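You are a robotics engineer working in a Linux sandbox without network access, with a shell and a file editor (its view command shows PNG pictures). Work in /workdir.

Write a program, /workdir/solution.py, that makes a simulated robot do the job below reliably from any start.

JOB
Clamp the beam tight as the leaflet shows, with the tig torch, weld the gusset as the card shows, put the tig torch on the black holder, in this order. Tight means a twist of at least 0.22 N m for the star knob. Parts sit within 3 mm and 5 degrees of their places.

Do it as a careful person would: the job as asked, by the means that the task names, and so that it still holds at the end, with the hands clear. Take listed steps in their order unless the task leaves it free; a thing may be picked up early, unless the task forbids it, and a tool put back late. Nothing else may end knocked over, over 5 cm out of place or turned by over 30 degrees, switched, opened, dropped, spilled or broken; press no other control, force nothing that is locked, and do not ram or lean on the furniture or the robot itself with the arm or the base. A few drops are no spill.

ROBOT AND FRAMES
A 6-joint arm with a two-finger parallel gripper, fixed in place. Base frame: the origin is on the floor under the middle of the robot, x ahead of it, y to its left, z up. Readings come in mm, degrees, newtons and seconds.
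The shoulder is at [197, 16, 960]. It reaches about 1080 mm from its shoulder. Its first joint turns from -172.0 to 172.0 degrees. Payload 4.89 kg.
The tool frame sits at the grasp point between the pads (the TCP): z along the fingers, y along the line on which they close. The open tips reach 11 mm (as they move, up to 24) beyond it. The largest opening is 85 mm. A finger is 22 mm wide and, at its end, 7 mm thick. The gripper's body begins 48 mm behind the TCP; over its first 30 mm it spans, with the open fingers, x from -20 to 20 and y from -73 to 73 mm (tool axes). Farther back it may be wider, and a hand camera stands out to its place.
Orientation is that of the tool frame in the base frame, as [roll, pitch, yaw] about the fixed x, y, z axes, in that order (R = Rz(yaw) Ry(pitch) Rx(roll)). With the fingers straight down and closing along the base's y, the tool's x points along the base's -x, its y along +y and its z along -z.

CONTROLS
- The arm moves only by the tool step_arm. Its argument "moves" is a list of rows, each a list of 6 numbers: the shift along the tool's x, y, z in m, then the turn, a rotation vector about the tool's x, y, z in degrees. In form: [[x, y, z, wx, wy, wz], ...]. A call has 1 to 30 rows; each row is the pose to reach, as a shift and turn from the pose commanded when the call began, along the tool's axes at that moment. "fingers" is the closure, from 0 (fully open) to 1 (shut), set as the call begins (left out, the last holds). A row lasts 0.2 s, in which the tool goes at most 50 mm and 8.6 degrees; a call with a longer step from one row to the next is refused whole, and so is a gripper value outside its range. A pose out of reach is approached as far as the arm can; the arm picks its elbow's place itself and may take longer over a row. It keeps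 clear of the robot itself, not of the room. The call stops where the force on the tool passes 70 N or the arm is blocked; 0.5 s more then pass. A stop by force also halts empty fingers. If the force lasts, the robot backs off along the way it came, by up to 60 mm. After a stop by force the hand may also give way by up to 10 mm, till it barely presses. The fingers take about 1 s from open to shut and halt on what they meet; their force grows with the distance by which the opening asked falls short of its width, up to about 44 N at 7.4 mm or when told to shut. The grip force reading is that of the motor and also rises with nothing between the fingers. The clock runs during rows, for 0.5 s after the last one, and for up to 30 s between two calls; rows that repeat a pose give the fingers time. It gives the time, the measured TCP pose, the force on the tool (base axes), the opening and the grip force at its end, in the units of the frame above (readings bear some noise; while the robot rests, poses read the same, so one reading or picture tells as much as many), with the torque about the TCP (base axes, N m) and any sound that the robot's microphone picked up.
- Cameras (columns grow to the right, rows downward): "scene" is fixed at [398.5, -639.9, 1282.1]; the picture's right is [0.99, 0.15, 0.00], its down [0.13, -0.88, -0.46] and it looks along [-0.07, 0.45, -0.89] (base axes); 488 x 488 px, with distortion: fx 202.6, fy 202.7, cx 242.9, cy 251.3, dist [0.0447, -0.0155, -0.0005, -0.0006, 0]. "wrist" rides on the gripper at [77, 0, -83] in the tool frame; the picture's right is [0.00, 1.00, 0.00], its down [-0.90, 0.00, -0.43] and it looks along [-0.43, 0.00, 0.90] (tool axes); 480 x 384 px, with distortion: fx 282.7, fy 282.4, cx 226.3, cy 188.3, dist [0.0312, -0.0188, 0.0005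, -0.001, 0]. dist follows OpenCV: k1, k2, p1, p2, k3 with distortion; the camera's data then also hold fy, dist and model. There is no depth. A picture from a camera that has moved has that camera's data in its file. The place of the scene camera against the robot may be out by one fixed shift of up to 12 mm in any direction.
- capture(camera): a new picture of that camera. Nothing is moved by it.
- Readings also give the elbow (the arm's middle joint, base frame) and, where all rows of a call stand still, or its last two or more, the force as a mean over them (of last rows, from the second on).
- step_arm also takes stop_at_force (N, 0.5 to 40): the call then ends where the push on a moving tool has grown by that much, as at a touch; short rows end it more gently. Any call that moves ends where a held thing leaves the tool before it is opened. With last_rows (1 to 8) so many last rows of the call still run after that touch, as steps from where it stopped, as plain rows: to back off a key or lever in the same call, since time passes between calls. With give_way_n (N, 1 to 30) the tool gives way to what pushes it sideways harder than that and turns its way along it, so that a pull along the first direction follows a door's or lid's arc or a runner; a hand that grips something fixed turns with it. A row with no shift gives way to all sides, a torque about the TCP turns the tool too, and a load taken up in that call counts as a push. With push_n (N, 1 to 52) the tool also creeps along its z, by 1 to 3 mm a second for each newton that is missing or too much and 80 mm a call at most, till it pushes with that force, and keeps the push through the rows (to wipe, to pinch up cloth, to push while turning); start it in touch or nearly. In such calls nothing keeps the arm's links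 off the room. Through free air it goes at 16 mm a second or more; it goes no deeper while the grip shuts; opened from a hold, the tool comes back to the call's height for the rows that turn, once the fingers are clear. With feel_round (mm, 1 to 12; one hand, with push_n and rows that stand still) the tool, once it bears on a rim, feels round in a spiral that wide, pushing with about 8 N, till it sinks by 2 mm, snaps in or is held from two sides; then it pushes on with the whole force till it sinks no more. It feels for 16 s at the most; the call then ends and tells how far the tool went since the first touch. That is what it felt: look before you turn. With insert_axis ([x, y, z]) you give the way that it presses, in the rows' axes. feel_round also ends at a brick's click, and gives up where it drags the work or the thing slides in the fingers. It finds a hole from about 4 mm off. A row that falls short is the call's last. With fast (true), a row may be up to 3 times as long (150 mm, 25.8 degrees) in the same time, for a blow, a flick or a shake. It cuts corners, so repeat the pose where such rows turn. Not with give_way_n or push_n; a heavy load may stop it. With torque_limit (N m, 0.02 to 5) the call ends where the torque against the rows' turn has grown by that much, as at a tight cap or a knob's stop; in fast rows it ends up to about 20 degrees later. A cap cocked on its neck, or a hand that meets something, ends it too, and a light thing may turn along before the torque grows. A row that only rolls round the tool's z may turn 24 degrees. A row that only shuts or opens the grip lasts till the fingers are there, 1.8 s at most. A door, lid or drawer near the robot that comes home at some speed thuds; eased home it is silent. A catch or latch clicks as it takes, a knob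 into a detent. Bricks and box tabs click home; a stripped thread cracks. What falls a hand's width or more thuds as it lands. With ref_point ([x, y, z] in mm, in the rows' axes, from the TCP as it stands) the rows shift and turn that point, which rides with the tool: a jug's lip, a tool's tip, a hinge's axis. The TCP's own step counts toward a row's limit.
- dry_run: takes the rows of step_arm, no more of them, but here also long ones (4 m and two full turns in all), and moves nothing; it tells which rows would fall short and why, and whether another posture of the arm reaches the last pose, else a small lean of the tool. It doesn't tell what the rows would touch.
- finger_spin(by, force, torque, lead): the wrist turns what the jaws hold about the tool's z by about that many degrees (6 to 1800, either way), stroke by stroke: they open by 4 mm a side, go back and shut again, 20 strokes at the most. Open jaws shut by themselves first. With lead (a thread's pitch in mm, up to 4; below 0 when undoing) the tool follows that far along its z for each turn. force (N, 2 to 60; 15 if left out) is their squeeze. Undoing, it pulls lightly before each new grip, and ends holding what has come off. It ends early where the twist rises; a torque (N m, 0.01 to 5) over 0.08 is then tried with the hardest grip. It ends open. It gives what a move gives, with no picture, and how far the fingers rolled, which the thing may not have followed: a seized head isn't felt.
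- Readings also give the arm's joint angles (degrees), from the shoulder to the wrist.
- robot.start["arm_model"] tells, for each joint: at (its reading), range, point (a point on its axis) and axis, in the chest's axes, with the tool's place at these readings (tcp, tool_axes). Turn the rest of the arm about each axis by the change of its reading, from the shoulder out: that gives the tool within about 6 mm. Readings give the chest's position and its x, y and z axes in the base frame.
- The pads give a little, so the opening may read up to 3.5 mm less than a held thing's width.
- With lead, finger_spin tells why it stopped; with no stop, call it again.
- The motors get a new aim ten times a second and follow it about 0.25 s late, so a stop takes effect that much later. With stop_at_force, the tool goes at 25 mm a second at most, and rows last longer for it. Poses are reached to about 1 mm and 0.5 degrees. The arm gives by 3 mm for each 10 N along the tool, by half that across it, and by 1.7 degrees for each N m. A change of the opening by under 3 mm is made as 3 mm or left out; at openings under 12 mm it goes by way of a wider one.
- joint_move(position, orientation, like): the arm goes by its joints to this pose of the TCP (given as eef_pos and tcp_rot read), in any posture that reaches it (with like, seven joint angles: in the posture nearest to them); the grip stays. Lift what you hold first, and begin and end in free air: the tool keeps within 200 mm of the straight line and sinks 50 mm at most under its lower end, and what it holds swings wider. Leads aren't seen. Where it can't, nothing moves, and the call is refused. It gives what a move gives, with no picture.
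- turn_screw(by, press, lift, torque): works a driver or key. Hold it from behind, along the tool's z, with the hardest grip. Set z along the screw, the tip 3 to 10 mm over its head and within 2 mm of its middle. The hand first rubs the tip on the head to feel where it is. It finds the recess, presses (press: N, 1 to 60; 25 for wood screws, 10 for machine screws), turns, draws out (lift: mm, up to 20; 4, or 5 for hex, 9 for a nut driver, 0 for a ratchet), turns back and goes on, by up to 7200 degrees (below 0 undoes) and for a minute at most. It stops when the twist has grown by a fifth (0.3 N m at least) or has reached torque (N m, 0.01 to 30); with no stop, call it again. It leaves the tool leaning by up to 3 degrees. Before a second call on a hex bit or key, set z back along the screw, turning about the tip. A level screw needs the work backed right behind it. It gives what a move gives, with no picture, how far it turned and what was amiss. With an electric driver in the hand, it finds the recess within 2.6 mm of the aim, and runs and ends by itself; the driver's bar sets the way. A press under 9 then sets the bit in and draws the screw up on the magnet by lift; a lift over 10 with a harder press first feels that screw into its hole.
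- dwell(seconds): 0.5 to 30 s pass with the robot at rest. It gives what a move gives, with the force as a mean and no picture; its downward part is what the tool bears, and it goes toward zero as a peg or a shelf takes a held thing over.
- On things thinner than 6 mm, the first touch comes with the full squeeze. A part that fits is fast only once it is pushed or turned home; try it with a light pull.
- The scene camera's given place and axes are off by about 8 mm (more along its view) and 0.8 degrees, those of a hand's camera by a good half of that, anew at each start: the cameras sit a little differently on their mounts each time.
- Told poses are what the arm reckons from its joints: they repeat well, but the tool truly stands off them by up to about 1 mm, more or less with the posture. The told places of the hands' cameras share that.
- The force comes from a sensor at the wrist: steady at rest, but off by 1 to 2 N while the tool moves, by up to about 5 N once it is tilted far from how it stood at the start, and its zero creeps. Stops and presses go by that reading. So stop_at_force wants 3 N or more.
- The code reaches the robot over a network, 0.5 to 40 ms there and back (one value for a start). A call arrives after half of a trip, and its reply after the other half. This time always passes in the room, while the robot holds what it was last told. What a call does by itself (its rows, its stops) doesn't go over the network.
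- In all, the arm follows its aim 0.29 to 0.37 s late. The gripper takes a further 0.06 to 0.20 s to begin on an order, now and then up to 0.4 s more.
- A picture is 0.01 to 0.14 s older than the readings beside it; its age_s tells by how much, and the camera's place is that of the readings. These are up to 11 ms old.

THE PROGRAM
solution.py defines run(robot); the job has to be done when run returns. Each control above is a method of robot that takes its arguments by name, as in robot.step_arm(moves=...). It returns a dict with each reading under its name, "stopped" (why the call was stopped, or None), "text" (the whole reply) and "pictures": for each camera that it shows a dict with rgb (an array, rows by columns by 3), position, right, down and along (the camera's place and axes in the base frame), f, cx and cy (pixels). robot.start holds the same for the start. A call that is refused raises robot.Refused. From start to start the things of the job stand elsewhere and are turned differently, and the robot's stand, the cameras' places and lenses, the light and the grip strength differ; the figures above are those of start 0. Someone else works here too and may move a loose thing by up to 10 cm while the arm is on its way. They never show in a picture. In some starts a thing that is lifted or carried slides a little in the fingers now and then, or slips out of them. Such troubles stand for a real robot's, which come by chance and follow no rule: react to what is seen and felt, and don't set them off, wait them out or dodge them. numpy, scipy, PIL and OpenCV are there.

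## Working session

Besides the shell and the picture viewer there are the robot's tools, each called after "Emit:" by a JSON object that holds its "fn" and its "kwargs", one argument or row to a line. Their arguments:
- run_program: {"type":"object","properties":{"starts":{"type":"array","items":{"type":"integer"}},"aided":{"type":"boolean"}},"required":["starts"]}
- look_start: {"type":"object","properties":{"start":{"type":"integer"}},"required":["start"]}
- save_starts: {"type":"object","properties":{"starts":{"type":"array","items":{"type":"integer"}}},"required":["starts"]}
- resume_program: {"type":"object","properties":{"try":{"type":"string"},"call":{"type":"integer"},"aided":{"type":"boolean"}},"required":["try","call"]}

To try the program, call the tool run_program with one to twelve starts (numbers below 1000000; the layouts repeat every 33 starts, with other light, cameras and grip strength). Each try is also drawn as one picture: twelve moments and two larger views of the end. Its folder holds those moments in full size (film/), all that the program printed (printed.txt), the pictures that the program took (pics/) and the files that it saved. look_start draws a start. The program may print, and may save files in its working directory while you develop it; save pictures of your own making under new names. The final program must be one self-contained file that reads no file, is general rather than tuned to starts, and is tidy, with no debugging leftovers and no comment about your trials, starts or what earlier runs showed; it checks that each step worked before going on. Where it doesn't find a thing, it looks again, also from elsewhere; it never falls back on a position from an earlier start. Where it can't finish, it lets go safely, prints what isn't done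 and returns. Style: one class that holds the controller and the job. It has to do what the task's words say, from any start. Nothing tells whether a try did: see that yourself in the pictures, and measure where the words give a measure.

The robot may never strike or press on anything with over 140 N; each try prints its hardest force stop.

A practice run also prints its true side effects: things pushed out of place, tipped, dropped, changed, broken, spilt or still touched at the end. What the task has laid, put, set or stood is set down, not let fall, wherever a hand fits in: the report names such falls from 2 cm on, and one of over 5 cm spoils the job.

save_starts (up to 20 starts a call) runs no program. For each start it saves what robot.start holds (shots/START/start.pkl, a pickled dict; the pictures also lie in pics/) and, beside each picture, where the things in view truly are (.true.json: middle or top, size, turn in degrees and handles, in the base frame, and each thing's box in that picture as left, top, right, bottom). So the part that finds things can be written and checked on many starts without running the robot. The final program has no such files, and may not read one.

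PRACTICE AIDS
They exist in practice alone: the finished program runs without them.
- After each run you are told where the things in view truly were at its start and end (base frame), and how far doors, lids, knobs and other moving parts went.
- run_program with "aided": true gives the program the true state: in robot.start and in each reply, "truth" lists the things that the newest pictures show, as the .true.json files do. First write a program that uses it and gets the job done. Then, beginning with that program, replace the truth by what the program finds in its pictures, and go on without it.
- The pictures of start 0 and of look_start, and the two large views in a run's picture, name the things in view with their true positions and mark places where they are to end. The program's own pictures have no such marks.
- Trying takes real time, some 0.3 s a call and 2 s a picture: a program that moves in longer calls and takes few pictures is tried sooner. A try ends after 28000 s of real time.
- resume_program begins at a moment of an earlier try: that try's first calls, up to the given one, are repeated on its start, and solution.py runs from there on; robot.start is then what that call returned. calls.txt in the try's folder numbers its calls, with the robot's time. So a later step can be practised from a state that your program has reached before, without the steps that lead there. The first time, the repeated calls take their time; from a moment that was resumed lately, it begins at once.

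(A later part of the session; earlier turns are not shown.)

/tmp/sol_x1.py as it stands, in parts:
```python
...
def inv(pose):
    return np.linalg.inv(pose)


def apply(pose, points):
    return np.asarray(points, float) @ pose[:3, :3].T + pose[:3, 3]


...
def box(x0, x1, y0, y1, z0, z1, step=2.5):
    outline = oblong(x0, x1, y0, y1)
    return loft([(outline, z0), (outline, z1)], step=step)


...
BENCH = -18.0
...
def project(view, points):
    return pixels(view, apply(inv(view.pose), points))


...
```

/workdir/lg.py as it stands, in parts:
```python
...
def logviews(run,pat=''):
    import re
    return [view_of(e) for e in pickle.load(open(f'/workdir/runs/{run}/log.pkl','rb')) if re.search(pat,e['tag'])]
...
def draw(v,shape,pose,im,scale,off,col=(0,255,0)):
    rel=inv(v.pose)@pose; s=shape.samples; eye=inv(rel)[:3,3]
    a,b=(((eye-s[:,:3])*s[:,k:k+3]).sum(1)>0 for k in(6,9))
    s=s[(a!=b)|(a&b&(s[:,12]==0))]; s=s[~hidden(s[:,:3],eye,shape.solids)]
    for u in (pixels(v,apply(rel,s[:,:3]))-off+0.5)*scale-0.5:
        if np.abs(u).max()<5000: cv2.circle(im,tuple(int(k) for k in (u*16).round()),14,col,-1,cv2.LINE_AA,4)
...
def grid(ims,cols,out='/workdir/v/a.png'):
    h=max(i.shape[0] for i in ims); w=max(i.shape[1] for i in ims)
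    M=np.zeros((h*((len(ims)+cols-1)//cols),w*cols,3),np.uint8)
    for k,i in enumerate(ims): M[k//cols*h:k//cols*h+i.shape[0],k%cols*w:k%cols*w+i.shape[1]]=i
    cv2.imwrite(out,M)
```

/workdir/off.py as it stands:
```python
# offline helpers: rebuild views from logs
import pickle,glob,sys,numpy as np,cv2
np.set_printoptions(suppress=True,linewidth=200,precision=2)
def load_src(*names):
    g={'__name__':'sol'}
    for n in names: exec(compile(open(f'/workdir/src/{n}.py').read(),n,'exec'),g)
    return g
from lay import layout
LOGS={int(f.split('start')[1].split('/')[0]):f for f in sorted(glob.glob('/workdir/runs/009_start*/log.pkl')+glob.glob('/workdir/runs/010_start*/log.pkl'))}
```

```bash
cd /workdir && sed -n 371,730p src/d_job.py; cat src/dev.py src/z_main.py mk.sh
```

```text
                self.loose.append(part)
                if onward:
                    plan.parking = True
                    return plan
        return None

    def pusher(self, part, way, swivel, lean):
        """The pose in which the shut fingers just touch a part from behind."""
        corners = np.vstack(part.body.corners)
        behind = middle_of(part) + way * ((corners - middle_of(part)) @ way).min()
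        tool = hand(*behind[:2], 0, np.degrees(np.arctan2(way[1], way[0])) + swivel + 180, lean)
        tool = shift(z=BENCH + 3.5 - apply(tool, hand_points(0))[:, 2].min()) @ tool
        low = apply(tool, hand_points(0))
        low = low[low[:, 2] < corners[:, 2].max() + 3]
        side = np.cross(UP, way)
        return shift(*way * ((behind - low) @ way).min() + side * ((behind - low) @ side).mean()) @ tool

    def plan_push(self, part):
        """A straight push with the shut fingers that brings a part to where it is easy to take, or None."""
        shapes, plans = self.obstacles(but=part), []
        ways = [unit(way * [1, 1, 0]) for way in np.vstack([part.pose[:3, :3].T, -part.pose[:3, :3].T]) if abs(way[2]) < 0.5]
        for way, (swivel, lean) in product(ways, [(0, 0), (0, -30), *product((90, -90), (0, 15, -15))]):
            tool = self.pusher(part, way, swivel, lean)
            start = shift(*-6 * way) @ tool
            if any(self.room(shift(z=z) @ start, 0, shapes + [part.body]) < 2.5 for z in (0, 20, HOVER)):
                continue
            for distance in range(15, 211, 15):
                step = shift(*way * distance)
                moved = thing(part.kind, step @ part.pose)
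                if not on_bench(moved) or self.room(step @ tool, 0, shapes) < 2.5 or overlap(moved, shapes) > -2:
                    break
                costs = [g.cost + g.taking[0] for g in islice((g for g in grips(moved)[:30] if self.taking(moved, g, shapes)), 3)]
                if costs:
                    plans.append(Record(part=part, start=start, end=step @ tool, place=moved.pose, grip=None,
                                        cost=2 + min(costs) + distance / 100 + abs(lean) / 30 + (swivel == 0) / 2))
        return min(plans, key=lambda p: p.cost, default=None)

    def next_move(self, of_kind, place):
        """A plan that seats a part of this kind or, failing that, one that makes it possible."""
        parts = sorted((t for t in self.loose if t.kind is of_kind),
                       key=lambda t: (tilt(t.pose) > 10, not t.measured, apart(t.pose, place)[0]))
        plans = []
        for plan in filter(None, (self.plan_seating(part, place) for part in parts)):
            plans.append(plan)
            if plan.cost < 1.5 or plan.part.measured:
                return plan
        if plans:
            return min(plans, key=lambda p: p.cost)
        neighbours = [t for part in parts for t in self.loose
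                      if t.kind not in (of_kind, TORCHES) and overlap(part, [t.body]) > -25]
        moves = chain((self.plan_parking(part, place) for part in parts), map(self.plan_push, parts),
                      map(self.plan_parking, neighbours))
        return next(filter(None, moves), None)

    # ---- handling

    def dropped(self):
        """Tells whether the load has left the fingers, and if so finds it again."""
        if not self.load or abs(self.reply["width"] - self.load.width) < 5 and "left the tool" not in self.reply["text"]:
            return False
        part, self.load = thing(self.load.kind, self.tool() @ self.load.hold), None
        print(f"The {part.kind.name} slipped out of the fingers.")
        self.opening = self.reply["width"]
        self.rise(HOVER)
        self.loose.append(part)
        self.locate(part, anywhere=True)
        return True

    def take(self, plan):
        """Takes a part up, after a last look at it. If that fails, it is located anew."""
        part, grip = plan.part, plan.grip
        self.travel(shift(z=HOVER) @ grip.tool)
        self.fingers(plan.opening)
        fit = self.sight(part, leeway(part.kind, part.pose))
        distance, angle = apart(fit.pose, part.pose)
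        if fit.sure and distance < 3.5 and angle * part.kind.reach < 250:
            tool = grip.tool if part.kind.long or tilt(part.pose) > 10 else fit.pose @ inv(part.pose) @ grip.tool
            self.glide(shift(z=HOVER - 12) @ tool)
            self.feel(tool, 4, 7)
            if apart(self.tool(), tool)[0] < 3:
                self.fingers(0)
                if abs(self.reply["width"] - grip.width) < 3:
                    x, _, z = (inv(self.tool()) @ tool)[:3, 3]
                    self.load = Record(kind=part.kind, hold=shift(x, 0, z) @ grip.hold, width=self.reply["width"])
                    self.load.seen = self.see_hold(self.load.hold, [1, 1, 1, 1, 1, 1]).hold
                    self.forget(part)
                    self.rise(32, 8)
                    return not self.dropped()
                self.fingers(plan.opening)
            self.setbacks.append(tool)
            self.rise(HOVER)
        self.locate(part)
        return False

    def push(self, plan):
        """Pushes a part along the bench, and locates it anew."""
        self.travel(shift(z=HOVER) @ plan.start)
        self.fingers(0)
        if self.feel(plan.start, 4, 7):
            self.feel(plan.end, 5, 14)
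            plan.part.pose = shift(*(self.tool() - plan.end)[:2, 3]) @ plan.place
            self.glide(shift(*6 * unit(plan.start[:3, 3] - plan.end[:3, 3])) @ self.aim)
        self.rise(HOVER)
        self.forget(plan.part)
        self.loose.append(thing(plan.part.kind, plan.part.pose))
        self.locate(self.loose[-1])

    def sight(self, part, spread):
        """Fits a part to one new picture."""
        view = self.look()
        view = dimmed(view) if part.kind is PINS and tilt(part.pose) > 10 else view
        return examine([view], part.kind, part.pose, spread, self.obstacles(but=part), self.grey)

    def see_hold(self, hold, spread, reaches=(4, 2.5, 1.5)):
        """Fits the load to a new picture, from a guess at how it sits in the hand."""
        view = self.look()
        fit = examine([view], self.load.kind, view.tool @ hold, spread, (), self.grey, view.tool @ shift(z=12), reaches)
        fit.hold = inv(view.tool) @ fit.pose
        return fit

    def check_hold(self):
        """Looks whether the load has slid between the pads since it was taken."""
        load = self.load
        spread = [0.05 if load.kind.long else 1, 0.3, 0.2 if load.kind.reach > 80 else 1.5, 0.3, 3, 0.3]
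        fit = self.see_hold(load.seen, spread, (12, 9, 6, 4, 2.5, 1.5))
        corners = np.vstack(load.kind.shape.corners)
        moved = np.linalg.norm(apply(fit.hold, corners) - apply(load.seen, corners), axis=1).max()
        if fit.support > 0.3 and moved > (14 if load.kind.long else 2):
            slide = twist(fit.hold @ inv(load.seen)) * [1, 0, 1, 0, 1, 0]
            load.hold, load.seen = untwist(slide) @ load.hold, fit.hold

    def over(self, place, height):
        """The tool's pose that holds the load at a height above a place."""
        return shift(z=height) @ place @ inv(self.load.hold)

    def height(self, place):
        return (self.tool() @ self.load.hold)[2, 3] - place[2, 3]

    def lower(self, place, enough):
        """Lowers the load till it bears, giving way to the sides; tells whether it got near enough to its place."""
        goal = self.over(place, -4)
        for _ in range(5):
            before = self.height(place)
            self.feel(goal, 1.5, 6)
            if self.height(place) < enough or self.height(place) > before - 0.6:
                break
            goal = shift(z=-4 - self.height(place)) @ self.tool()
        return self.height(place) < enough

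    def release(self, plan):
        """Lets go of the load and draws the hand up."""
        part = thing(self.load.kind, plan.place)
        self.load = None
        self.fingers(max(plan.release, self.reply["width"]))
        self.rise(HOVER, 8)
        return part

    def put(self, plan):
        """Brings the load to its place and sets it down. Gives the part, or None if it was lost on the way."""
        of_kind, place = self.load.kind, plan.place
        entry = 4 if plan.parking and of_kind is not TORCHES else of_kind.entry
        if not self.travel(self.over(place, entry + 12)):
            return None
        self.check_hold()
        enough = 12 if plan.parking or of_kind is KNOBS else min(entry / 2, 4)
        for x, y in PROBES:
            self.glide(self.over(shift(x, y) @ place, entry + 3), 8)
            down = self.lower(shift(x, y) @ place, enough)
            if self.dropped():
                return None
            if down or of_kind is PINS and self.height(place) < 8:
                break
            self.rise(entry + 3 - self.height(place), 8)
        else:
            if not plan.parking:
                self.setbacks.append(self.over(place, 0))
                return self.put_aside()
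            self.lower(place, enough)
        plan.parking = plan.parking or of_kind is KNOBS and not self.tighten(place)
        return self.release(plan)

    def put_aside(self):
        """Lays the load on the open bench; the torch goes back on its holder."""
        part = thing(self.load.kind, self.tool() @ self.load.hold)
        grip = Record(tool=self.tool(), hold=self.load.hold, width=self.load.width, cost=0, taking=(0, self.opening))
        spots = chain(*(islice(self.free_spots(part, rest), 200) for rest in landings(part)[::-1]))
        for place in TORCHES.places if part.kind is TORCHES else spots:
            plan = self.plan(part, [grip], [place], 65)
            if plan:
                plan.parking = True
                part = self.put(plan)
                self.loose += [part] if part else []
                return None
        raise RuntimeError(f"there is no room to lay the {part.kind.name} down")

    def tighten(self, place):
        """Runs the held knob down its stud till the twist says that it is tight, and tells whether it did."""
        self.send([self.aim] * 3, push_n=15, feel_round=4)
        upright = self.over(place, self.height(place))
        for _ in range(4):
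            self.reply = self.robot.finger_spin(by=1080, force=25, torque=TIGHT, lead=PITCH)
            self.aim = self.tool()
            if "rose to the torque" in (self.reply["stopped"] or ""):
                return True
            drop = self.reply.get("fingers rolled", 0) / 360 * PITCH
            upright = shift(z=-drop) @ about(place[:3, 3], turn(z=yaw_of(self.aim) - yaw_of(upright))) @ upright
            self.glide(upright)
        return False

    def sits(self, part):
        """Looks whether a part that was just let go sits in its place."""
        if part.kind is KNOBS:
            view = self.look()
            fit = max((examine([view], KNOBS, shift(z=z) @ part.pose @ turn(z=yaw), [0.4, 0.4, 2, 0, 0, 10], self.fixed, self.grey)
                       for z in (0, 3, 6) for yaw in (0, 20, 40)), key=lambda f: f.support)
            return fit.support > 0.35 and fit.pose[2, 3] < part.pose[2, 3] + 2
        fit = self.sight(part, leeway(part.kind, part.pose))
        if fit.support < 0.45 or (apart(fit.pose, part.pose) > (2.2, 3)).any():
            fit = refined(self.close_views(part, 4), part.kind, part.pose, self.obstacles(), self.grey)
        return fit.support > 0.42 and (apart(fit.pose, part.pose) < (2.6, 4)).all()

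    def install(self, of_kind, place):
        """Brings one part of a kind to a place in the jig."""
        for _ in range(14):
            if not any(t.kind is of_kind for t in self.loose):
                self.survey()
            plan = self.next_move(of_kind, place)
            if plan is None:
                raise RuntimeError(f"no {of_kind.name} is to be had")
            if not plan.part.measured and (plan.part.kind.long or tilt(plan.part.pose) > 10 or plan.cost > 1.5):
                self.locate(plan.part)
                continue
            if plan.grip is None:
                self.push(plan)
                continue
            part = self.put(plan) if self.take(plan) else None
            if part and not plan.parking and self.sits(part):
                self.seated.append(part)
                return
            if part:
                self.loose.append(part)
                self.locate(part, anywhere=not plan.parking)
        raise RuntimeError(f"the {of_kind.name} wouldn't go into its place")

    # ---- the job

    def clamp(self):
        """Builds the beam in the leaflet's order, the places farthest from the arm first."""
        shoulder = inv(self.frame) @ shift(*SHOULDER)
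        for of_kind in KIT:
            for place in sorted(of_kind.places, key=lambda p: -apart(p, shoulder)[0]):
                self.install(of_kind, place)

    def plan_welding(self, torch):
        """A grip on the torch with which the arm reaches the whole seam and the holder, camera toward the head if it can."""
        stations = [torch_at(SEAM_ENDS[0], 0), torch_at(SEAM_ENDS[1], 0), INSPECTION]
        for options in ([g for g in grips(torch) if g.hold[0, 1] > 0.9], grips(torch)):
            options = [g for g in options if all(self.joints(p @ inv(g.hold)) is not None for p in stations)]
            plan = self.plan(torch, options, [TORCH_HOME])
            if plan:
                return plan
        raise RuntimeError("the tig torch can't be taken")

    def seam_brightness(self):
        """How bright the seam is at each of its marks, against the steel beside it."""
        view = self.look()
        strips = [[(SEAM_X + x, y, SEAM_Z) for y in SEAM_MARKS] for x in (-1, 0, 1, -9, 7)]
        light = sample(view.image, project(view, strips)).mean(2)
        return light[:3].mean(0) / light[3:].mean(0)

    def touch(self, y, inset, depth):
        """Lowers the tip onto the gusset's edge by small steps. Gives the height at which it bears, or None."""
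        forces = []
        for height in (12, 9, 7, *range(5, -depth - 1, -1)):
            self.send([self.over(torch_at(y, height, inset), 0)] * 4)
            forces.append(self.reply.get("mean force", self.reply["wrist_force"])[2])
            if forces[-1] > np.median(forces) + 1.1:
                return self.height(torch_at(y, 0))
        return None

    def run_bead(self, first, last, attempt):
        """Touches the seam, lifts the tip, leads it from first to last and lifts it away."""
        y, inset = min(first + 2.5 + attempt, last - 4), 2 + attempt / 3
        if not self.travel(self.over(torch_at(y, 12, inset), 0)):
            return
        self.check_hold()
        level = self.touch(y, inset, 3 + 2 * attempt)
        rows = []
        if level is not None:
            lifted, start, end = (self.over(torch_at(at, level + ARC_GAP), 0) for at in (y - 1, first, last))
            rows = [lifted] + line(lifted, start, WELD_STEP) + line(start, end, WELD_STEP) + [end]
        away = rows[-1] if rows else self.aim
        self.send(rows + [shift(z=15) @ away, shift(z=30) @ away])
        self.dropped()

    def take_torch(self):
        for _ in range(6):
            torch = next((t for t in self.loose if t.kind is TORCHES), None)
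            if torch is None:
                self.survey()
            elif not torch.measured:
                self.locate(torch)
            else:
                plan = self.plan_welding(torch)
                if self.take(plan):
                    return plan
        raise RuntimeError("the tig torch couldn't be taken")

    def weld(self):
        """Welds the seam, and goes again over any stretch that a picture shows to be bare."""
        plan, before, attempt = None, None, 0
        for _ in range(12):
            plan = plan if self.load else self.take_torch()
            if not self.travel(self.over(INSPECTION, 0)):
                continue
            brightness = self.seam_brightness()
            before = brightness if before is None else before
            bare = SEAM_MARKS[brightness < before + 0.15]
            if not len(bare):
                return plan
            if attempt == 4:
                break
            self.run_bead(max(bare[0] - 6, SEAM_ENDS[0]), min(bare[-1] + 6, SEAM_ENDS[1]), attempt)
            attempt += 1
        raise RuntimeError("the seam couldn't be welded")

    def put_torch_back(self, plan):
        torch = self.put(plan)
        if torch and self.sits(torch):
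            self.seated.append(torch)
        else:
            self.loose += [torch] if torch else []
            self.install(TORCHES, TORCH_HOME)

    def let_go(self):
        """Lays down what is held, and lifts the hand clear."""
        if self.load:
            self.put_aside()
        self.fingers(FULL_OPENING)
        self.rise(90)

    def run(self):
        steps = ["clamping the beam", "welding the gusset", "putting the tig torch on its holder"]
        try:
            self.survey(self.calibrate())
            self.clamp()
            steps.pop(0)
            plan = self.weld()
            steps.pop(0)
            self.put_torch_back(plan)
            print("The beam is clamped, the gusset is welded and the tig torch is on its holder.")
        except (RuntimeError, self.robot.Refused) as trouble:
            print(f"Stopped because {trouble}. Not done: {', '.join(steps)}.")
        self.let_go()

import pickle,time,traceback
np.set_printoptions(suppress=True,linewidth=200,precision=1)
NAMES={'locating pin':(PINS,22.5,0),'short square tube':(TUBES,12.5,90),'flat bar':(BARS,12.5,90),'channel rib':(RIBS,12.5,0),'gusset':(GUSSETS,13,90),'clamp strap':(STRAPS,6,0),'star knob':(KNOBS,12.5,0)}
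KINDS={k.name:k for k in KIT+(TORCHES,)}
def pz(p): return np.r_[p[:3,3],yaw_of(p),tilt(p)]
class Dev(WeldJob):
    def __init__(s,robot):
        super().__init__(robot); s.log=[]; s.tag=''; s.truth=robot.start.get('truth'); s.ncall=0; s.states={}
        class R:
            def __getattr__(_,k):
                f=getattr(robot,k)
                if not callable(f) or k=='Refused': return f
                def g(**a):
                    o=f(**a); s.ncall+=1
                    if k=='capture': s.truth=o.get('truth'); s.pic=o['pictures'][a['camera']]
                    elif k!='step_arm' or o['stopped'] and "row's line" not in o['text'] or 'push_n' in a or 'heard' in o['text'] or 'sound' in o['text'] or 'reach' in o['text']: s.say('   reply',k,' | '.join(l for l in o['text'].split('\n') if not l.startswith(('chest','elbow','joint','t:','wrist_torque','grip_f'))))
                    return o
                return g
        s.robot=R(); s.out=open('dev.txt','w')
        g=globals(); ex,rf=examine,refined
        g['DEBUG']=lambda *a:s.say(' .',*a) if s.tag.startswith('loc') and float(a[5].split()[0])>0.3 else None
        def ex2(views,k,pose,*a,**kw):
            f=ex(views,k,pose,*a,**kw); s.fit=(pose,f); return f
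        g['examine']=ex2
    def say(s,*a): print(f'[{s.ncall} t={s.reply["t"]:.0f}]',*a,file=s.out,flush=True)
    def fitmsg(s,frame=None):
        p,f=s.fit; d=twist(inv(p)@f.pose); return f'd{d} sup {f.support:.2f} col {f.colour:.2f} seen {f.seen:.0f}'
    def look(s):
        v=super().look()
        s.log.append(dict(tag=s.tag,call=s.ncall,pic=s.pic,pose=v.pose,tool=v.tool,opening=v.opening,frame=s.frame,truth=s.truth,hold=s.load.hold if s.load else None,part=getattr(s,'cur',None),things=[(t.kind.name,t.pose) for t in s.things()]))
        return v
    def checkpoint(s):
        s.states[s.ncall]=dict(frame=s.frame,aim=s.aim,opening=s.opening,mounts=s.mounts[:40],correction=s.correction,grey=s.grey,loose=[(t.kind.name,t.pose) for t in s.loose],seated=[(t.kind.name,t.pose) for t in s.seated])
    def restore(s,d):
        for k in('frame','aim','opening','mounts','correction','grey'): setattr(s,k,d[k])
        s.loose,s.seated=([thing(KINDS[n],p) for n,p in d[k]] for k in('loose','seated')); s.margin=4; s.fixed=FIXTURES+[STANDS]
    def dump(s): pickle.dump(s.log,open('log.pkl','wb')); pickle.dump(s.states,open('states.pkl','wb'))
    def calibrate(s):
        if RESUME: s.restore(RESUME); return None
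        s.tag='cal'; v=super().calibrate(); s.say('cal',twist(s.correction),twist(s.frame)); return v
    def survey(s,views=()):
        if views is None: return
        s.tag='survey'; t0=time.time(); super().survey(views); s.say('survey missing',[k.name for k in s.missing()],[(t.kind.name,pz(t.pose)) for t in s.loose if tilt(t.pose)>3],round(time.time()-t0))
    def install(s,k,place):
        if any(t.kind is k and apart(t.pose,place)[0]<3 for t in s.seated): return
        s.checkpoint(); s.say('=====',k.name,place[:2,3]); return super().install(k,place)
    def weld(s):
        s.checkpoint(); s.say('===== weld'); return super().weld()
    def next_move(s,k,place):
        t0=time.time(); p=super().next_move(k,place)
        if p and p.grip is None: s.say('plan PUSH',pz(p.part.pose),pz(p.place))
        elif p: s.say('plan','PARK '+str(pz(p.place)) if p.parking else '',p.part.kind.name,pz(p.part.pose),f'c{p.cost:.1f} lean {tilt(p.grip.tool):.0f}/{tilt(p.place@inv(p.grip.hold)):.0f} skew {p.grip.skew} open {p.opening:.0f}/{p.release:.0f} {time.time()-t0:.0f}s')
        return p
    def locate(s,part,anywhere=False):
        s.tag='loc '+part.kind.name; s.cur=(part.kind.name,part.pose); old=list(s.loose); r=super().locate(part,anywhere)
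        new=[t for t in s.loose if not any(t is o for o in old)]
        s.say('locate',part.kind.name,pz(part.pose),'->','close' if r else 'WIDE',[pz(t.pose) for t in new],s.fitmsg()); return r
    def sight(s,part,spread):
        s.cur=(part.kind.name,part.pose); f=super().sight(part,spread); s.say(' ',s.tag,s.fitmsg()); return f
    def take(s,plan):
        s.tag='hover '+plan.part.kind.name; r=super().take(plan)
        s.say('  take',r,s.reply['width'],*(('hold dev',twist(s.load.hold@inv(plan.grip.hold))) if r else ())); return r
    def true_hold(s):
        L=s.load; mid=apply(s.frame@s.tool()@L.hold,L.kind.middle)
        c=[t for t in s.truth or () if 'centre' in t and np.linalg.norm(np.array(t['centre'])-mid)<40 and (NAMES.get(t['name'],[TORCHES if 'torch' in t['name'] else None])[0] is L.kind)]
        return f"true {(s.frame@s.tool())[:3,:3].T@(np.array(c[0]['centre'])-mid)} tilt {c[0]['tilt']}/{tilt(s.tool()@L.hold):.0f}" if c else ''
    def see_hold(s,hold,spread,*a):
        s.tag=('held ' if a else 'grasped ')+s.load.kind.name; f=super().see_hold(hold,spread,*a)
        s.msg=f'{twist(f.hold@inv(hold))} sup {f.support:.2f} w {s.reply["width"]} {s.true_hold()}'
        if not a: s.say('  grasped',s.msg)
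        return f
    def check_hold(s):
        h=s.load.hold; super().check_hold(); s.say('  held',s.msg,'CHANGED' if h is not s.load.hold else '')
    def seam_brightness(s):
        s.tag='seam'; b=super().seam_brightness(); s.say('  seam',(b*100).round().astype(int).tolist()); return b
    def touch(s,*a):
        r=super().touch(*a); s.say('  touch',a,r,s.reply.get('mean force'),(s.tool()@s.load.hold@TORCH_HEAD)[:3,3]); return r
    def tighten(s,place):
        r=super().tighten(place); s.say('  TIGHT',r,'h %.1f'%s.height(place)); return r
    def feel(s,goal,step,force):
        r=super().feel(goal,step,force)
        if not r: s.say('   felt at',(s.tool()-goal)[:3,3],'F',s.frame[:3,:3].T@s.reply['wrist_force'],'T',(s.frame[:3,:3].T@s.reply['wrist_torque']*100).round())
        return r
    def lower(s,place,enough):
        r=super().lower(place,enough); s.say('  lower',r,twist(inv(place)@s.tool()@s.load.hold)); return r
    def sits(s,part):
        s.tag='sits '+part.kind.name; r=super().sits(part)
        if not r or s.log[-1]['call']!=s.ncall or s.opening==85: s.say('  SITS',r,s.fitmsg())
        return r
    def put_torch_back(s,plan):
        super().put_torch_back(plan); s.tag='end'; s.look_at(((-10,0,25),150,0,0),((-10,0,25),260,0,-20))
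RESUME=None
def run(robot):
    a=Dev(robot)
    try: a.run()
    except Exception: a.say(traceback.format_exc()); raise
    finally: a.dump()


def run(robot):
    WeldJob(robot).run()
#!/bin/bash
cd /workdir/src; cat a_geom.py b_arm.py b2_cell.py c_see.py c2_find.py d_job.py "$@" > ../solution.py; cd ..; python3 -c "import solution"
```

```bash
cd /workdir && ls runs | tail -20; cat rep.sh; cat sq.sh; cat st.py; cat res.py; cat tp.py; ls runs/022_start18 runs/022_start18/film
```

```text
011_start5
012_start7
013_start9
014_start9
015_start9
016_start9
017_start9
018_start9
019_start1
019_start22
019_start31
019_start4
020_start31
021_start9
022_start18
022_start2
022_start22
022_start24
022_start31
022_start4
#!/bin/bash
# unusual lines of a dev log
python3 - "$@" <<'P' | ./sq.sh ${W:-210}
import sys,re
for f in sys.argv[1:]:
    print('##',f)
    for l in open(f'runs/{f}/dev.txt'):
        l=l.rstrip()
        nums=lambda s:[float(x) for x in re.findall(r'-?\d+\.?\d*',s)]
        show=False
        if re.search(r'\]  \. ',l) or '=====' in l or ' cal ' in l: continue
        if 'survey' in l: show=True
        elif '] plan' in l: show='PARK' in l or 'PUSH' in l or float(re.search(r' c([\d.]+)',l)[1])>2.5
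        elif '] locate' in l: show='WIDE' in l
        elif 'hover' in l or '  sits' in l:
            d=nums(l[l.index(' d['):]); show=max(map(abs,d[:3]))>1.6 or max(map(abs,d[3:6]))>2.5 or d[6]<0.42
        elif 'grasped' in l or ' held ' in l and 'thing left' not in l:
            t=nums(l[l.index('true'):])if 'true' in l else [0]*5
            show='CHANGED' in l or (max(map(abs,t[:3]))>2.2+('w 22' in l) or abs(t[3]-t[4])>2.5)
        elif ' take ' in l: show='False' in l
        elif 'felt at' in l: show=False
        elif ' lower ' in l:
            d=nums(l[l.index('lower'):]); show='False' in l or (abs(d[2])>1.6 and not 5<d[2]<8) or max(abs(d[0]),abs(d[1]))>1.6
        elif 'reply' in l: show=not('rolled' in l and ('stopped' not in l or 'rose to the torque' in l) and 'heard' not in l or 'sank and bears' in l)
        elif 'seam' in l:
            d=nums(l[l.index('seam'):]); l=l[:l.index('seam')]+f'seam {min(d)}..{max(d)}'; show=True
        elif 'TIGHT' in l: show='False' in l or abs(float(l.split()[-1]))>2.5
        else: show=True
        if show: print(l)
P
#!/bin/bash
sed -e 's/  */ /g; s/\[ /[/g; s/-0\. /0 /g; s/ 0\. / 0 /g; s/array(//g; s/wrist_force[^|]*| //; s/reply step_arm//' | cut -c1-${1:-200}
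from lg import *
import time
np.set_printoptions(suppress=True,precision=1,linewidth=200)
KINDS={k.name:k for k in KIT+(TORCHES,)}
def pz(p): return np.r_[p[:3,3],yaw_of(p),tilt(p)]
def job(run,call=None):
    S=pickle.load(open(f'runs/{run}/states.pkl','rb')); d=S[call or max(S)]
    s=WeldJob(Record(start=dict(eef_pos=[0,0,0],tcp_rot=[180,0,0])))
    for k in('frame','aim','opening','mounts','correction','grey'): setattr(s,k,d[k])
    s.loose,s.seated=([thing(KINDS[n],p) for n,p in d[k]] for k in('loose','seated')); s.margin=4; s.fixed=FIXTURES+[STANDS]
    return s
# res.py run call [extra.py]: build dev solution with a restored state
import pickle,sys,subprocess,numpy as np
S=pickle.load(open(f'runs/{sys.argv[1]}/states.pkl','rb'))
print(sorted(S))
d=S[int(sys.argv[2])]
def r(o):
    if isinstance(o,np.ndarray): return 'np.array(%r)'%o.tolist()
    if isinstance(o,dict): return '{'+','.join(f'{k!r}:{r(v)}' for k,v in o.items())+'}'
    if isinstance(o,list): return '['+','.join(map(r,o))+']'
    if isinstance(o,tuple): return '('+','.join(map(r,o))+',)'
    if isinstance(o,np.floating): return repr(float(o))
    return repr(o)
subprocess.run(['./mk.sh','dev.py']+sys.argv[3:])
s=open('solution.py').read().replace('RESUME=None','RESUME='+r(d)); open('solution.py','w').write(s)
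from lg import *
import time,os
NAMES={'locating pin':(PINS,22.5,0),'short square tube':(TUBES,12.5,90),'flat bar':(BARS,12.5,90),'channel rib':(RIBS,12.5,0),'gusset':(GUSSETS,13,90),'clamp strap':(STRAPS,6,0),'star knob':(KNOBS,12.5,0)}
K={k.name:k for k in KIT}
def make(s):
    O,a,R,T=layout(s); F=flat(*O,758,np.degrees(a))
    j=WeldJob(Record(start=dict(eef_pos=[0,0,0],tcp_rot=[180,0,0]))); j.frame=F; j.aim=hand(0,0,150,0); j.fixed=FIXTURES+[STANDS]
    j.loose=[thing(TORCHES,TORCH_HOME)]
    f=[f'v/found{x}.pkl' for x in (s,s+33) if os.path.exists(f'v/found{x}.pkl')]
    if f: j.loose+=[thing(K[n],p) for n,p in pickle.load(open(f[0],'rb'))]
    else:
        for t in T:
            if t['name'] in NAMES:
                k,h,b=NAMES[t['name']]; p=apply(inv(F),t['centre']); th=thing(k,flat(*(p-[0,0,h]),t['yaw']-np.degrees(a)+b))
                if not any(np.linalg.norm(u.pose[:3,3]-th.pose[:3,3])<4 for u in j.loose): j.loose.append(th)
    return j
def lean(t): return f'{tilt(t):.0f}'
def sim(s):
    j=make(s); o=[]; t0=time.time(); miss=[k.name for k in j.missing()]
    for k in KIT+(TORCHES,):
        for place in sorted(k.places,key=lambda p:-np.linalg.norm((j.frame@p)[:2,3]-SHOULDER[:2])):
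            if not any(t.kind is k for t in j.loose): continue
            for _ in range(5):
                t1=time.time(); p=j.next_move(k,place)
                if p is None:
                    o.append(f'FAIL {k.name} {[middle_of(t).round() for t in j.loose if t.kind is k]}'); j.forget([t for t in j.loose if t.kind is k][0]); j.seated.append(thing(k,place)); break
                dt=time.time()-t1
                if p.grip is None:
                    o.append(f'PUSH {p.part.kind.name}{middle_of(p.part)[:2].round()} by {(p.place-p.part.pose)[:2,3].round()} l{lean(p.start)} {dt:.0f}s'); j.forget(p.part); j.loose.append(thing(p.part.kind,p.place)); continue
                try:
                    j.opening=85; j.route(shift(z=HOVER)@p.grip.tool); j.opening=p.grip.width
                    j.forget(p.part); j.load=Record(kind=p.part.kind,hold=p.grip.hold); j.aim=shift(z=32)@p.grip.tool
                    j.route(j.over(p.place,k.entry+12))
                except RuntimeError as e: o.append('NOROUTE '+k.name)
                j.aim=shift(z=HOVER)@p.place@inv(p.grip.hold); j.load=None; j.forget(p.part)
                if p.parking or p.cost>1.5 or dt>5: o.append(f'{"PARK " if p.parking else ""}{p.part.kind.name}{middle_of(p.part)[:2].round()} c{p.cost:.1f} l{lean(p.grip.tool)}/{lean(j.aim)} sk{p.grip.skew} gap{(p.opening-p.grip.width)/2:.1f} {dt:.0f}s')
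                (j.loose if p.parking else j.seated).append(thing(p.part.kind,p.place))
                if not p.parking: break
    print(s,f'{time.time()-t0:.0f}s',miss or '',' | '.join(o),flush=True)
if __name__=='__main__':
    for s in map(int,sys.argv[1:]): sim(s)
runs/022_start18:
calls.txt
dev.txt
film
film.png
log.pkl
pics
printed.txt
solution.py
states.pkl

runs/022_start18/film:
00_0s.png
01_33s.png
02_58s.png
03_85s.png
04_124s.png
05_161s.png
06_212s.png
07_269s.png
08_340s.png
09_425s.png
10_570s.png
11_723s.png
```

```bash
cd /workdir && grep -n "===== strap" runs/022_start18/dev.txt; awk '/===== strap/{f=1} f' runs/022_start18/dev.txt | cut -c1-260 | head -70; cat runs/022_start18/printed.txt
```

```text
106:[250 t=443] ===== strap [   8.5 -105. ]
117:[270 t=485] ===== strap [  8.5 105. ]
[250 t=443] ===== strap [   8.5 -105. ]
[250 t=443] plan  strap [ -76.5 -275.9  -18.   159.5    0. ] c2.2 lean 30/30 skew 0 open 36/30 2s
[255 t=459] locate strap [ -76.5 -275.9  -18.   159.5    0. ] -> close [array([ -76.6, -275.9,  -18. ,  159.3,    0. ])] d[ 0.1  0.1  0.   0.   0.  -0. ] sup 0.78 col 0.87 seen 266
[255 t=459] plan  strap [ -76.6 -275.9  -18.   159.3    0. ] c2.2 lean 30/30 skew 0 open 36/30 1s
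[258 t=466]   hover strap d[-0.   0.3  0.   0.   0.   0.1] sup 0.84 col 0.86 seen 118
[262 t=470]   grasped [ 0.6  0.1  0.9 -0.2 -0.1  0.2] sup 0.95 w 22.0 true [-0.3 -0.3 -0.4] tilt 0/0
[263 t=472]   take True 22.0 hold dev [-0.6  0.  -0.  -0.   0.  -0. ]
[265 t=476]   held [-0.1  0.  -0.3  0.   0.3 -0. ] sup 0.88 w 22.0 true [0.5 0.  0.3] tilt 0/0 
[267 t=482]    felt at [0.  0.2 4.1] F [ 0.7 -0.4  1.3] T [ 4.  0. -1.]
[267 t=482]   lower True [ 0.2 -0.   0.1 -0.   0.1  0.2]
[270 t=485]   sits strap d[ 0.5  0.7  0.   0.   0.  -0.2] sup 0.93 col 0.84 seen 110
[270 t=485] ===== strap [  8.5 105. ]
[270 t=485] plan PARK [ 150.  -340.   -18.   165.3    0. ] strap [ 194.2 -344.1  -18.   165.3    0. ] c7.5 lean 40/40 skew -30 open 52/30 9s
[275 t=506] locate strap [ 194.2 -344.1  -18.   165.3    0. ] -> close [array([ 194.2, -344.6,  -18. ,  165.2,    0. ])] d[ 0.2 -0.   0.   0.   0.  -0.1] sup 0.74 col 0.57 seen 246
[275 t=506] plan PARK [ 150.  -340.   -18.   165.2    0. ] strap [ 194.2 -344.6  -18.   165.2    0. ] c7.5 lean 40/40 skew -30 open 52/30 12s
[279 t=531]   hover strap d[-0.2 -0.1  0.   0.   0.   0. ] sup 0.82 col 0.83 seen 118
[281 t=534]    felt at [-0.1 -0.8  8.8] F [-0.5 -0.9  0.9] T [ 11. -13.  10.]
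[288 t=552] locate strap [ 194.2 -344.6  -18.   165.2    0. ] -> close [array([ 194.4, -344.3,  -18. ,  165.2,    0. ])] d[ 0.2 -0.   0.   0.   0.  -0.1] sup 0.75 col 0.56 seen 246
[288 t=552]   take False 85.2
[288 t=552] plan PARK [ 150.  -340.   -18.   165.2    0. ] strap [ 194.4 -344.3  -18.   165.2    0. ] c7.6 lean 40/40 skew -30 open 52/30 11s
[292 t=574]   hover strap d[-0.1  0.4  0.   0.   0.  -0.1] sup 0.70 col 0.65 seen 111
[294 t=577]    felt at [-0.2 -1.   9. ] F [-0.5 -0.9  0.8] T [ 13. -13.  11.]
[301 t=597] locate strap [ 194.4 -344.3  -18.   165.2    0. ] -> close [array([ 194.2, -344.6,  -18. ,  165.2,    0. ])] d[ 0.3  0.   0.   0.   0.  -0.1] sup 0.72 col 0.56 seen 246
[301 t=597]   take False 85.2
[301 t=597] plan PARK [ 150.  -340.   -18.   165.2    0. ] strap [ 194.2 -344.6  -18.   165.2    0. ] c9.5 lean 40/40 skew -30 open 52/30 10s
[305 t=620]   hover strap d[-0.2  0.   0.   0.   0.  -0. ] sup 0.86 col 0.82 seen 118
[307 t=623]    felt at [ 0.1 -1.2  8.5] F [-1.1 -1.1  1.7] T [ 11. -14.   9.]
[314 t=641] locate strap [ 194.2 -344.6  -18.   165.2    0. ] -> close [array([ 194.3, -344.4,  -18. ,  165.1,    0. ])] d[ 0.4 -0.1  0.   0.   0.  -0.1] sup 0.72 col 0.54 seen 246
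[314 t=641]   take False 85.2
[314 t=641] plan PARK [ 150.  -340.   -18.   165.1    0. ] strap [ 194.3 -344.4  -18.   165.1    0. ] c9.6 lean 40/40 skew -30 open 52/30 11s
[318 t=662]   hover strap d[0.  0.4 0.  0.  0.  0.1] sup 0.68 col 0.64 seen 111
[320 t=665]    felt at [-0.1 -0.7  8.8] F [ 0.1 -0.9  1.1] T [  6. -13.   9.]
[327 t=686] locate strap [ 194.3 -344.4  -18.   165.1    0. ] -> close [array([ 194.3, -344.5,  -18. ,  165.1,    0. ])] d[ 0.3 -0.   0.   0.   0.  -0.1] sup 0.73 col 0.53 seen 246
[327 t=686]   take False 85.2
[327 t=686] plan PARK [ 150.  -340.   -18.   165.1    0. ] strap [ 194.3 -344.5  -18.   165.1    0. ] c9.8 lean 40/40 skew 15 open 34/30 12s
[329 t=704]    reply step_arm eef_pos: [854.4, 292.8, 934.8] | tcp_rot: [-169.7, -41.7, -50.4] | wrist_force: [0.6, 0.4, 3.1] | width: 86.0 | stops so far: 1, the hardest at 74 N | stopped in row 10: the force on the tool passed its limit at 74 N (the readings
[331 t=708]    reply step_arm eef_pos: [850.9, 289.1, 898.4] | tcp_rot: [-176.1, -40.4, -46.6] | wrist_force: [-5.2, 3.7, 1.1] | width: 86.0 | stops so far: 2, the hardest at 80 N | stopped in row 23: the force on the tool passed its limit at 80 N (the reading
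[333 t=714]    reply step_arm eef_pos: [852.4, 298.0, 927.2] | tcp_rot: [-169.4, -41.7, -50.2] | wrist_force: [-10.1, 8.2, -6.2] | width: 85.6 | stops so far: 3, the hardest at 80 N | stopped in row 24: the force on the tool passed its limit at 77 N (the readi
Stopped because the arm is blocked. Not done: clamping the beam, welding the gusset, putting the tig torch on its holder.
```

View /workdir/runs/022_start18/film.png

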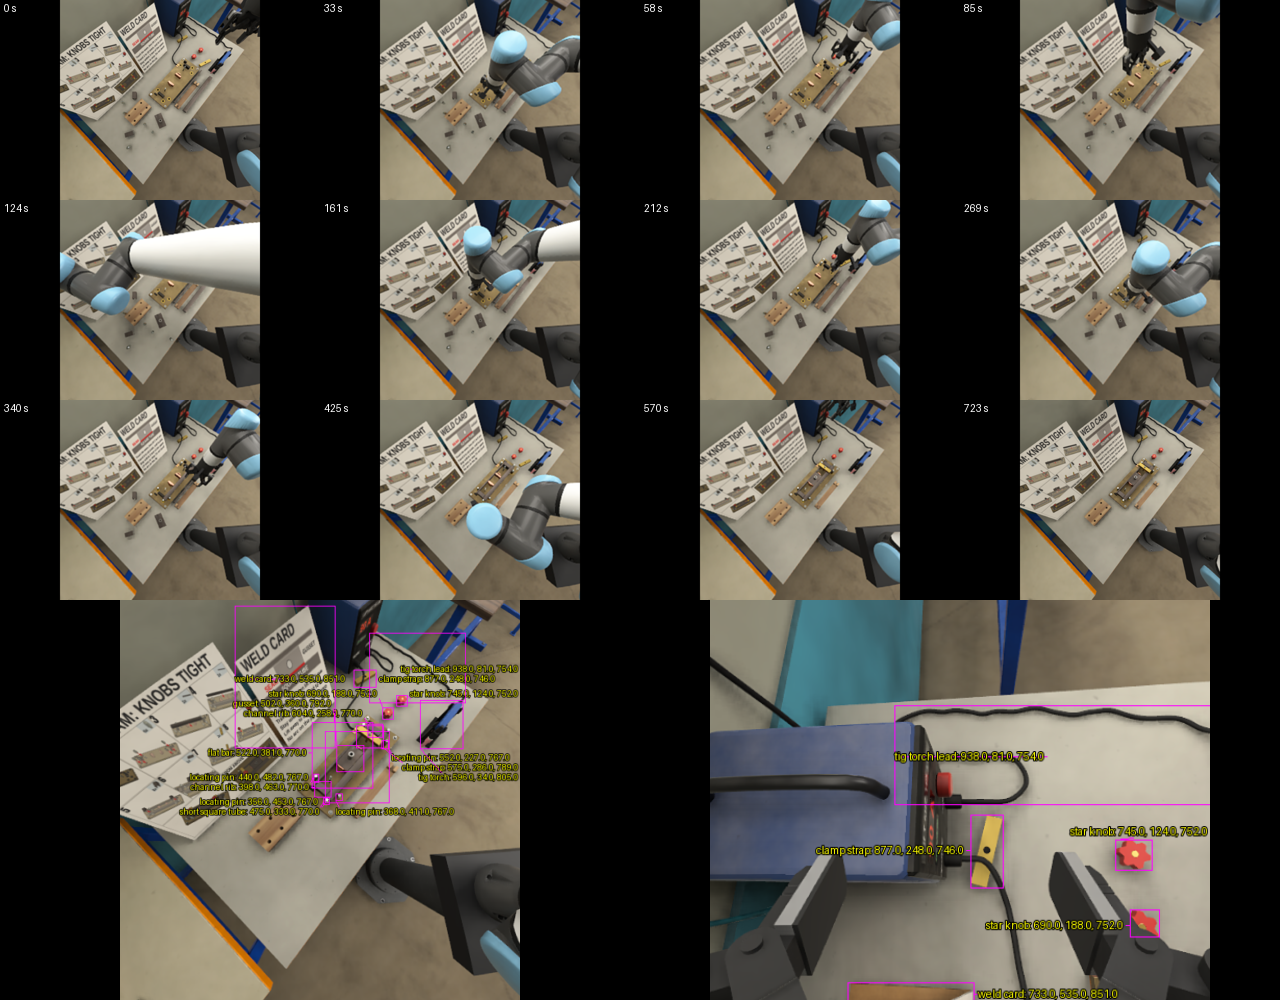

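```bash
cd /workdir && cat lv.py lg.py; tail -3 runs/022_start18/dev.txt; cat shots/18/pics/000_scene.true.json | python3 -c "
import json,sys
for t in json.load(sys.stdin): print({k:v for k,v in t.items() if k not in('box',)})" | grep -v "locating pin" | cut -c1-330
```

```text
import pickle,sys,cv2,numpy as np
# lv.py run cols scale pattern [first last]
L=pickle.load(open(sys.argv[1]+'/log.pkl','rb')); cols=int(sys.argv[2]); sc=float(sys.argv[3])
import re
E=[e for e in L if re.search(sys.argv[4],e['tag'])]
if len(sys.argv)>5: E=[e for e in E if int(sys.argv[5])<=e['call']<=int(sys.argv[6])]
ims=[]
for e in E:
    im=cv2.resize(np.array(e['pic']['rgb'],np.uint8)[::-1,::-1,::-1].copy(),None,fx=sc,fy=sc,interpolation=cv2.INTER_CUBIC if sc>1 else cv2.INTER_AREA)
    cv2.putText(im,f"{e['call']} {e['tag']}",(3,14),0,.5,(0,255,255),1); ims.append(im)
while len(ims)%cols: ims.append(ims[0]*0)
cv2.imwrite('v/a.png',np.vstack([np.hstack(ims[i:i+cols]) for i in range(0,len(ims),cols)]))
from off import *
globals().update({k:v for k,v in load_src('a_geom','b_arm','b2_cell','c_see','c2_find','d_job').items() if k!='__name__'})
def view_of(e):
    p=e['pic']; v=Record(image=straightened(p),f=p['f'],centre=np.array([p['cx'],p['cy']]),pose=e['pose'],tool=e['tool'],opening=e['opening'],tag=e['tag'],call=e['call'],hold=e['hold'],truth=e['truth'],frame=e['frame'])
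    v.edges=v.image; v.free=free_mask(v,4); return v
def logviews(run,pat=''):
    import re
    return [view_of(e) for e in pickle.load(open(f'/workdir/runs/{run}/log.pkl','rb')) if re.search(pat,e['tag'])]
def rect(v,o,ex,ey,w,h,res,tick=10):
    X,Y=np.meshgrid(np.arange(0,w,res),np.arange(0,h,res)); P=np.array(o)+X[...,None]*np.array(ex)+Y[...,None]*np.array(ey)
    im=cv2.remap(v.image,project(v,P).astype(np.float32),None,cv2.INTER_CUBIC); im=(np.clip(im*0.8,0,1)**0.7*255).astype(np.uint8)[...,::-1].copy()
    for a in np.arange(0,w,tick):
        cv2.putText(im,f'{(np.array(o)+a*np.array(ex))@np.abs(ex):.0f}',(int(a/res),10),0,.33,(0,0,255),1)
        for b in np.arange(0,h,tick): cv2.circle(im,(int(a/res),int(b/res)),1,(0,255,0),-1)
    for b in np.arange(tick,h,tick): cv2.putText(im,f'{(np.array(o)+b*np.array(ey))@np.abs(ey):.0f}',(0,int(b/res)),0,.33,(0,0,255),1)
    return im
def draw(v,shape,pose,im,scale,off,col=(0,255,0)):
    rel=inv(v.pose)@pose; s=shape.samples; eye=inv(rel)[:3,3]
    a,b=(((eye-s[:,:3])*s[:,k:k+3]).sum(1)>0 for k in(6,9))
    s=s[(a!=b)|(a&b&(s[:,12]==0))]; s=s[~hidden(s[:,:3],eye,shape.solids)]
    for u in (pixels(v,apply(rel,s[:,:3]))-off+0.5)*scale-0.5:
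        if np.abs(u).max()<5000: cv2.circle(im,tuple(int(k) for k in (u*16).round()),14,col,-1,cv2.LINE_AA,4)
def crop(v,p,half,size=300):
    c=project(v,p); h=int(half*v.f/apply(inv(v.pose),p)[2]); off=np.round(c).astype(int)-h
    im=cv2.getRectSubPix(v.image,(2*h+1,2*h+1),tuple(map(float,off+h))); sc=size/(2*h+1)
    return np.clip(cv2.resize(im,(size,size),interpolation=cv2.INTER_CUBIC)*190,0,255).astype(np.uint8)[...,::-1].copy(),sc,off
def grid(ims,cols,out='/workdir/v/a.png'):
    h=max(i.shape[0] for i in ims); w=max(i.shape[1] for i in ims)
    M=np.zeros((h*((len(ims)+cols-1)//cols),w*cols,3),np.uint8)
    for k,i in enumerate(ims): M[k//cols*h:k//cols*h+i.shape[0],k%cols*w:k%cols*w+i.shape[1]]=i
    cv2.imwrite(out,M)
[329 t=704]    reply step_arm eef_pos: [854.4, 292.8, 934.8] | tcp_rot: [-169.7, -41.7, -50.4] | wrist_force: [0.6, 0.4, 3.1] | width: 86.0 | stops so far: 1, the hardest at 74 N | stopped in row 10: the force on the tool passed its limit at 74 N (the readings are from after the stop); the commanded pose is now the measured one
[331 t=708]    reply step_arm eef_pos: [850.9, 289.1, 898.4] | tcp_rot: [-176.1, -40.4, -46.6] | wrist_force: [-5.2, 3.7, 1.1] | width: 86.0 | stops so far: 2, the hardest at 80 N | stopped in row 23: the force on the tool passed its limit at 80 N (the readings are from after the stop); the commanded pose is now the measured one
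[333 t=714]    reply step_arm eef_pos: [852.4, 298.0, 927.2] | tcp_rot: [-169.4, -41.7, -50.2] | wrist_force: [-10.1, 8.2, -6.2] | width: 85.6 | stops so far: 3, the hardest at 80 N | stopped in row 24: the force on the tool passed its limit at 77 N (the readings are from after the stop); the commanded pose is now the measured oneTraceback (most recent call last):
  File "<string>", line 3, in <module>
    for t in json.load(sys.stdin): print({k:v for k,v in t.items() if k not in('box',)})
                                                         ^^^^^^^
AttributeError: 'str' object has no attribute 'items'
```

```bash
cd /workdir && export OMP_NUM_THREADS=1 && cat > w1.py <<'E'
from lg import *
import sys
np.set_printoptions(suppress=True,precision=1,linewidth=200)
V=logviews(sys.argv[1])
P=np.array([[260,-420,60.]])
sel=[v for v in V if (lambda uv:20<uv[0]<460 and 0<uv[1]<330)(project(v,P)[0]) and apply(inv(v.pose),P)[0,2]>20]
print([(v.call,v.tag) for v in sel])
pick=[int(a) for a in sys.argv[2:]]
ims=[]
for v in sel:
    if pick and v.call not in pick: continue
    im=(np.clip(v.image*0.8,0,1)**0.6*255).astype(np.uint8)[...,::-1].copy()
    draw(v,box(240,480,-540,-310,BENCH,260,step=6),np.eye(4),im,1,np.zeros(2))
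    im=im[::-1,::-1].copy(); cv2.putText(im,f'{v.call}',(3,14),0,.5,(0,255,255),1); ims.append(im)
grid(ims[:9],3)
E
python3 w1.py 022_start18
```

```text
[(8, 'cal'), (10, 'cal'), (30, 'cal'), (62, 'survey'), (64, 'survey'), (273, 'loc strap'), (275, 'loc strap'), (286, 'loc strap'), (288, 'loc strap'), (299, 'loc strap'), (301, 'loc strap'), (312, 'loc strap'), (314, 'loc strap'), (325, 'loc strap'), (327, 'loc strap')]
```

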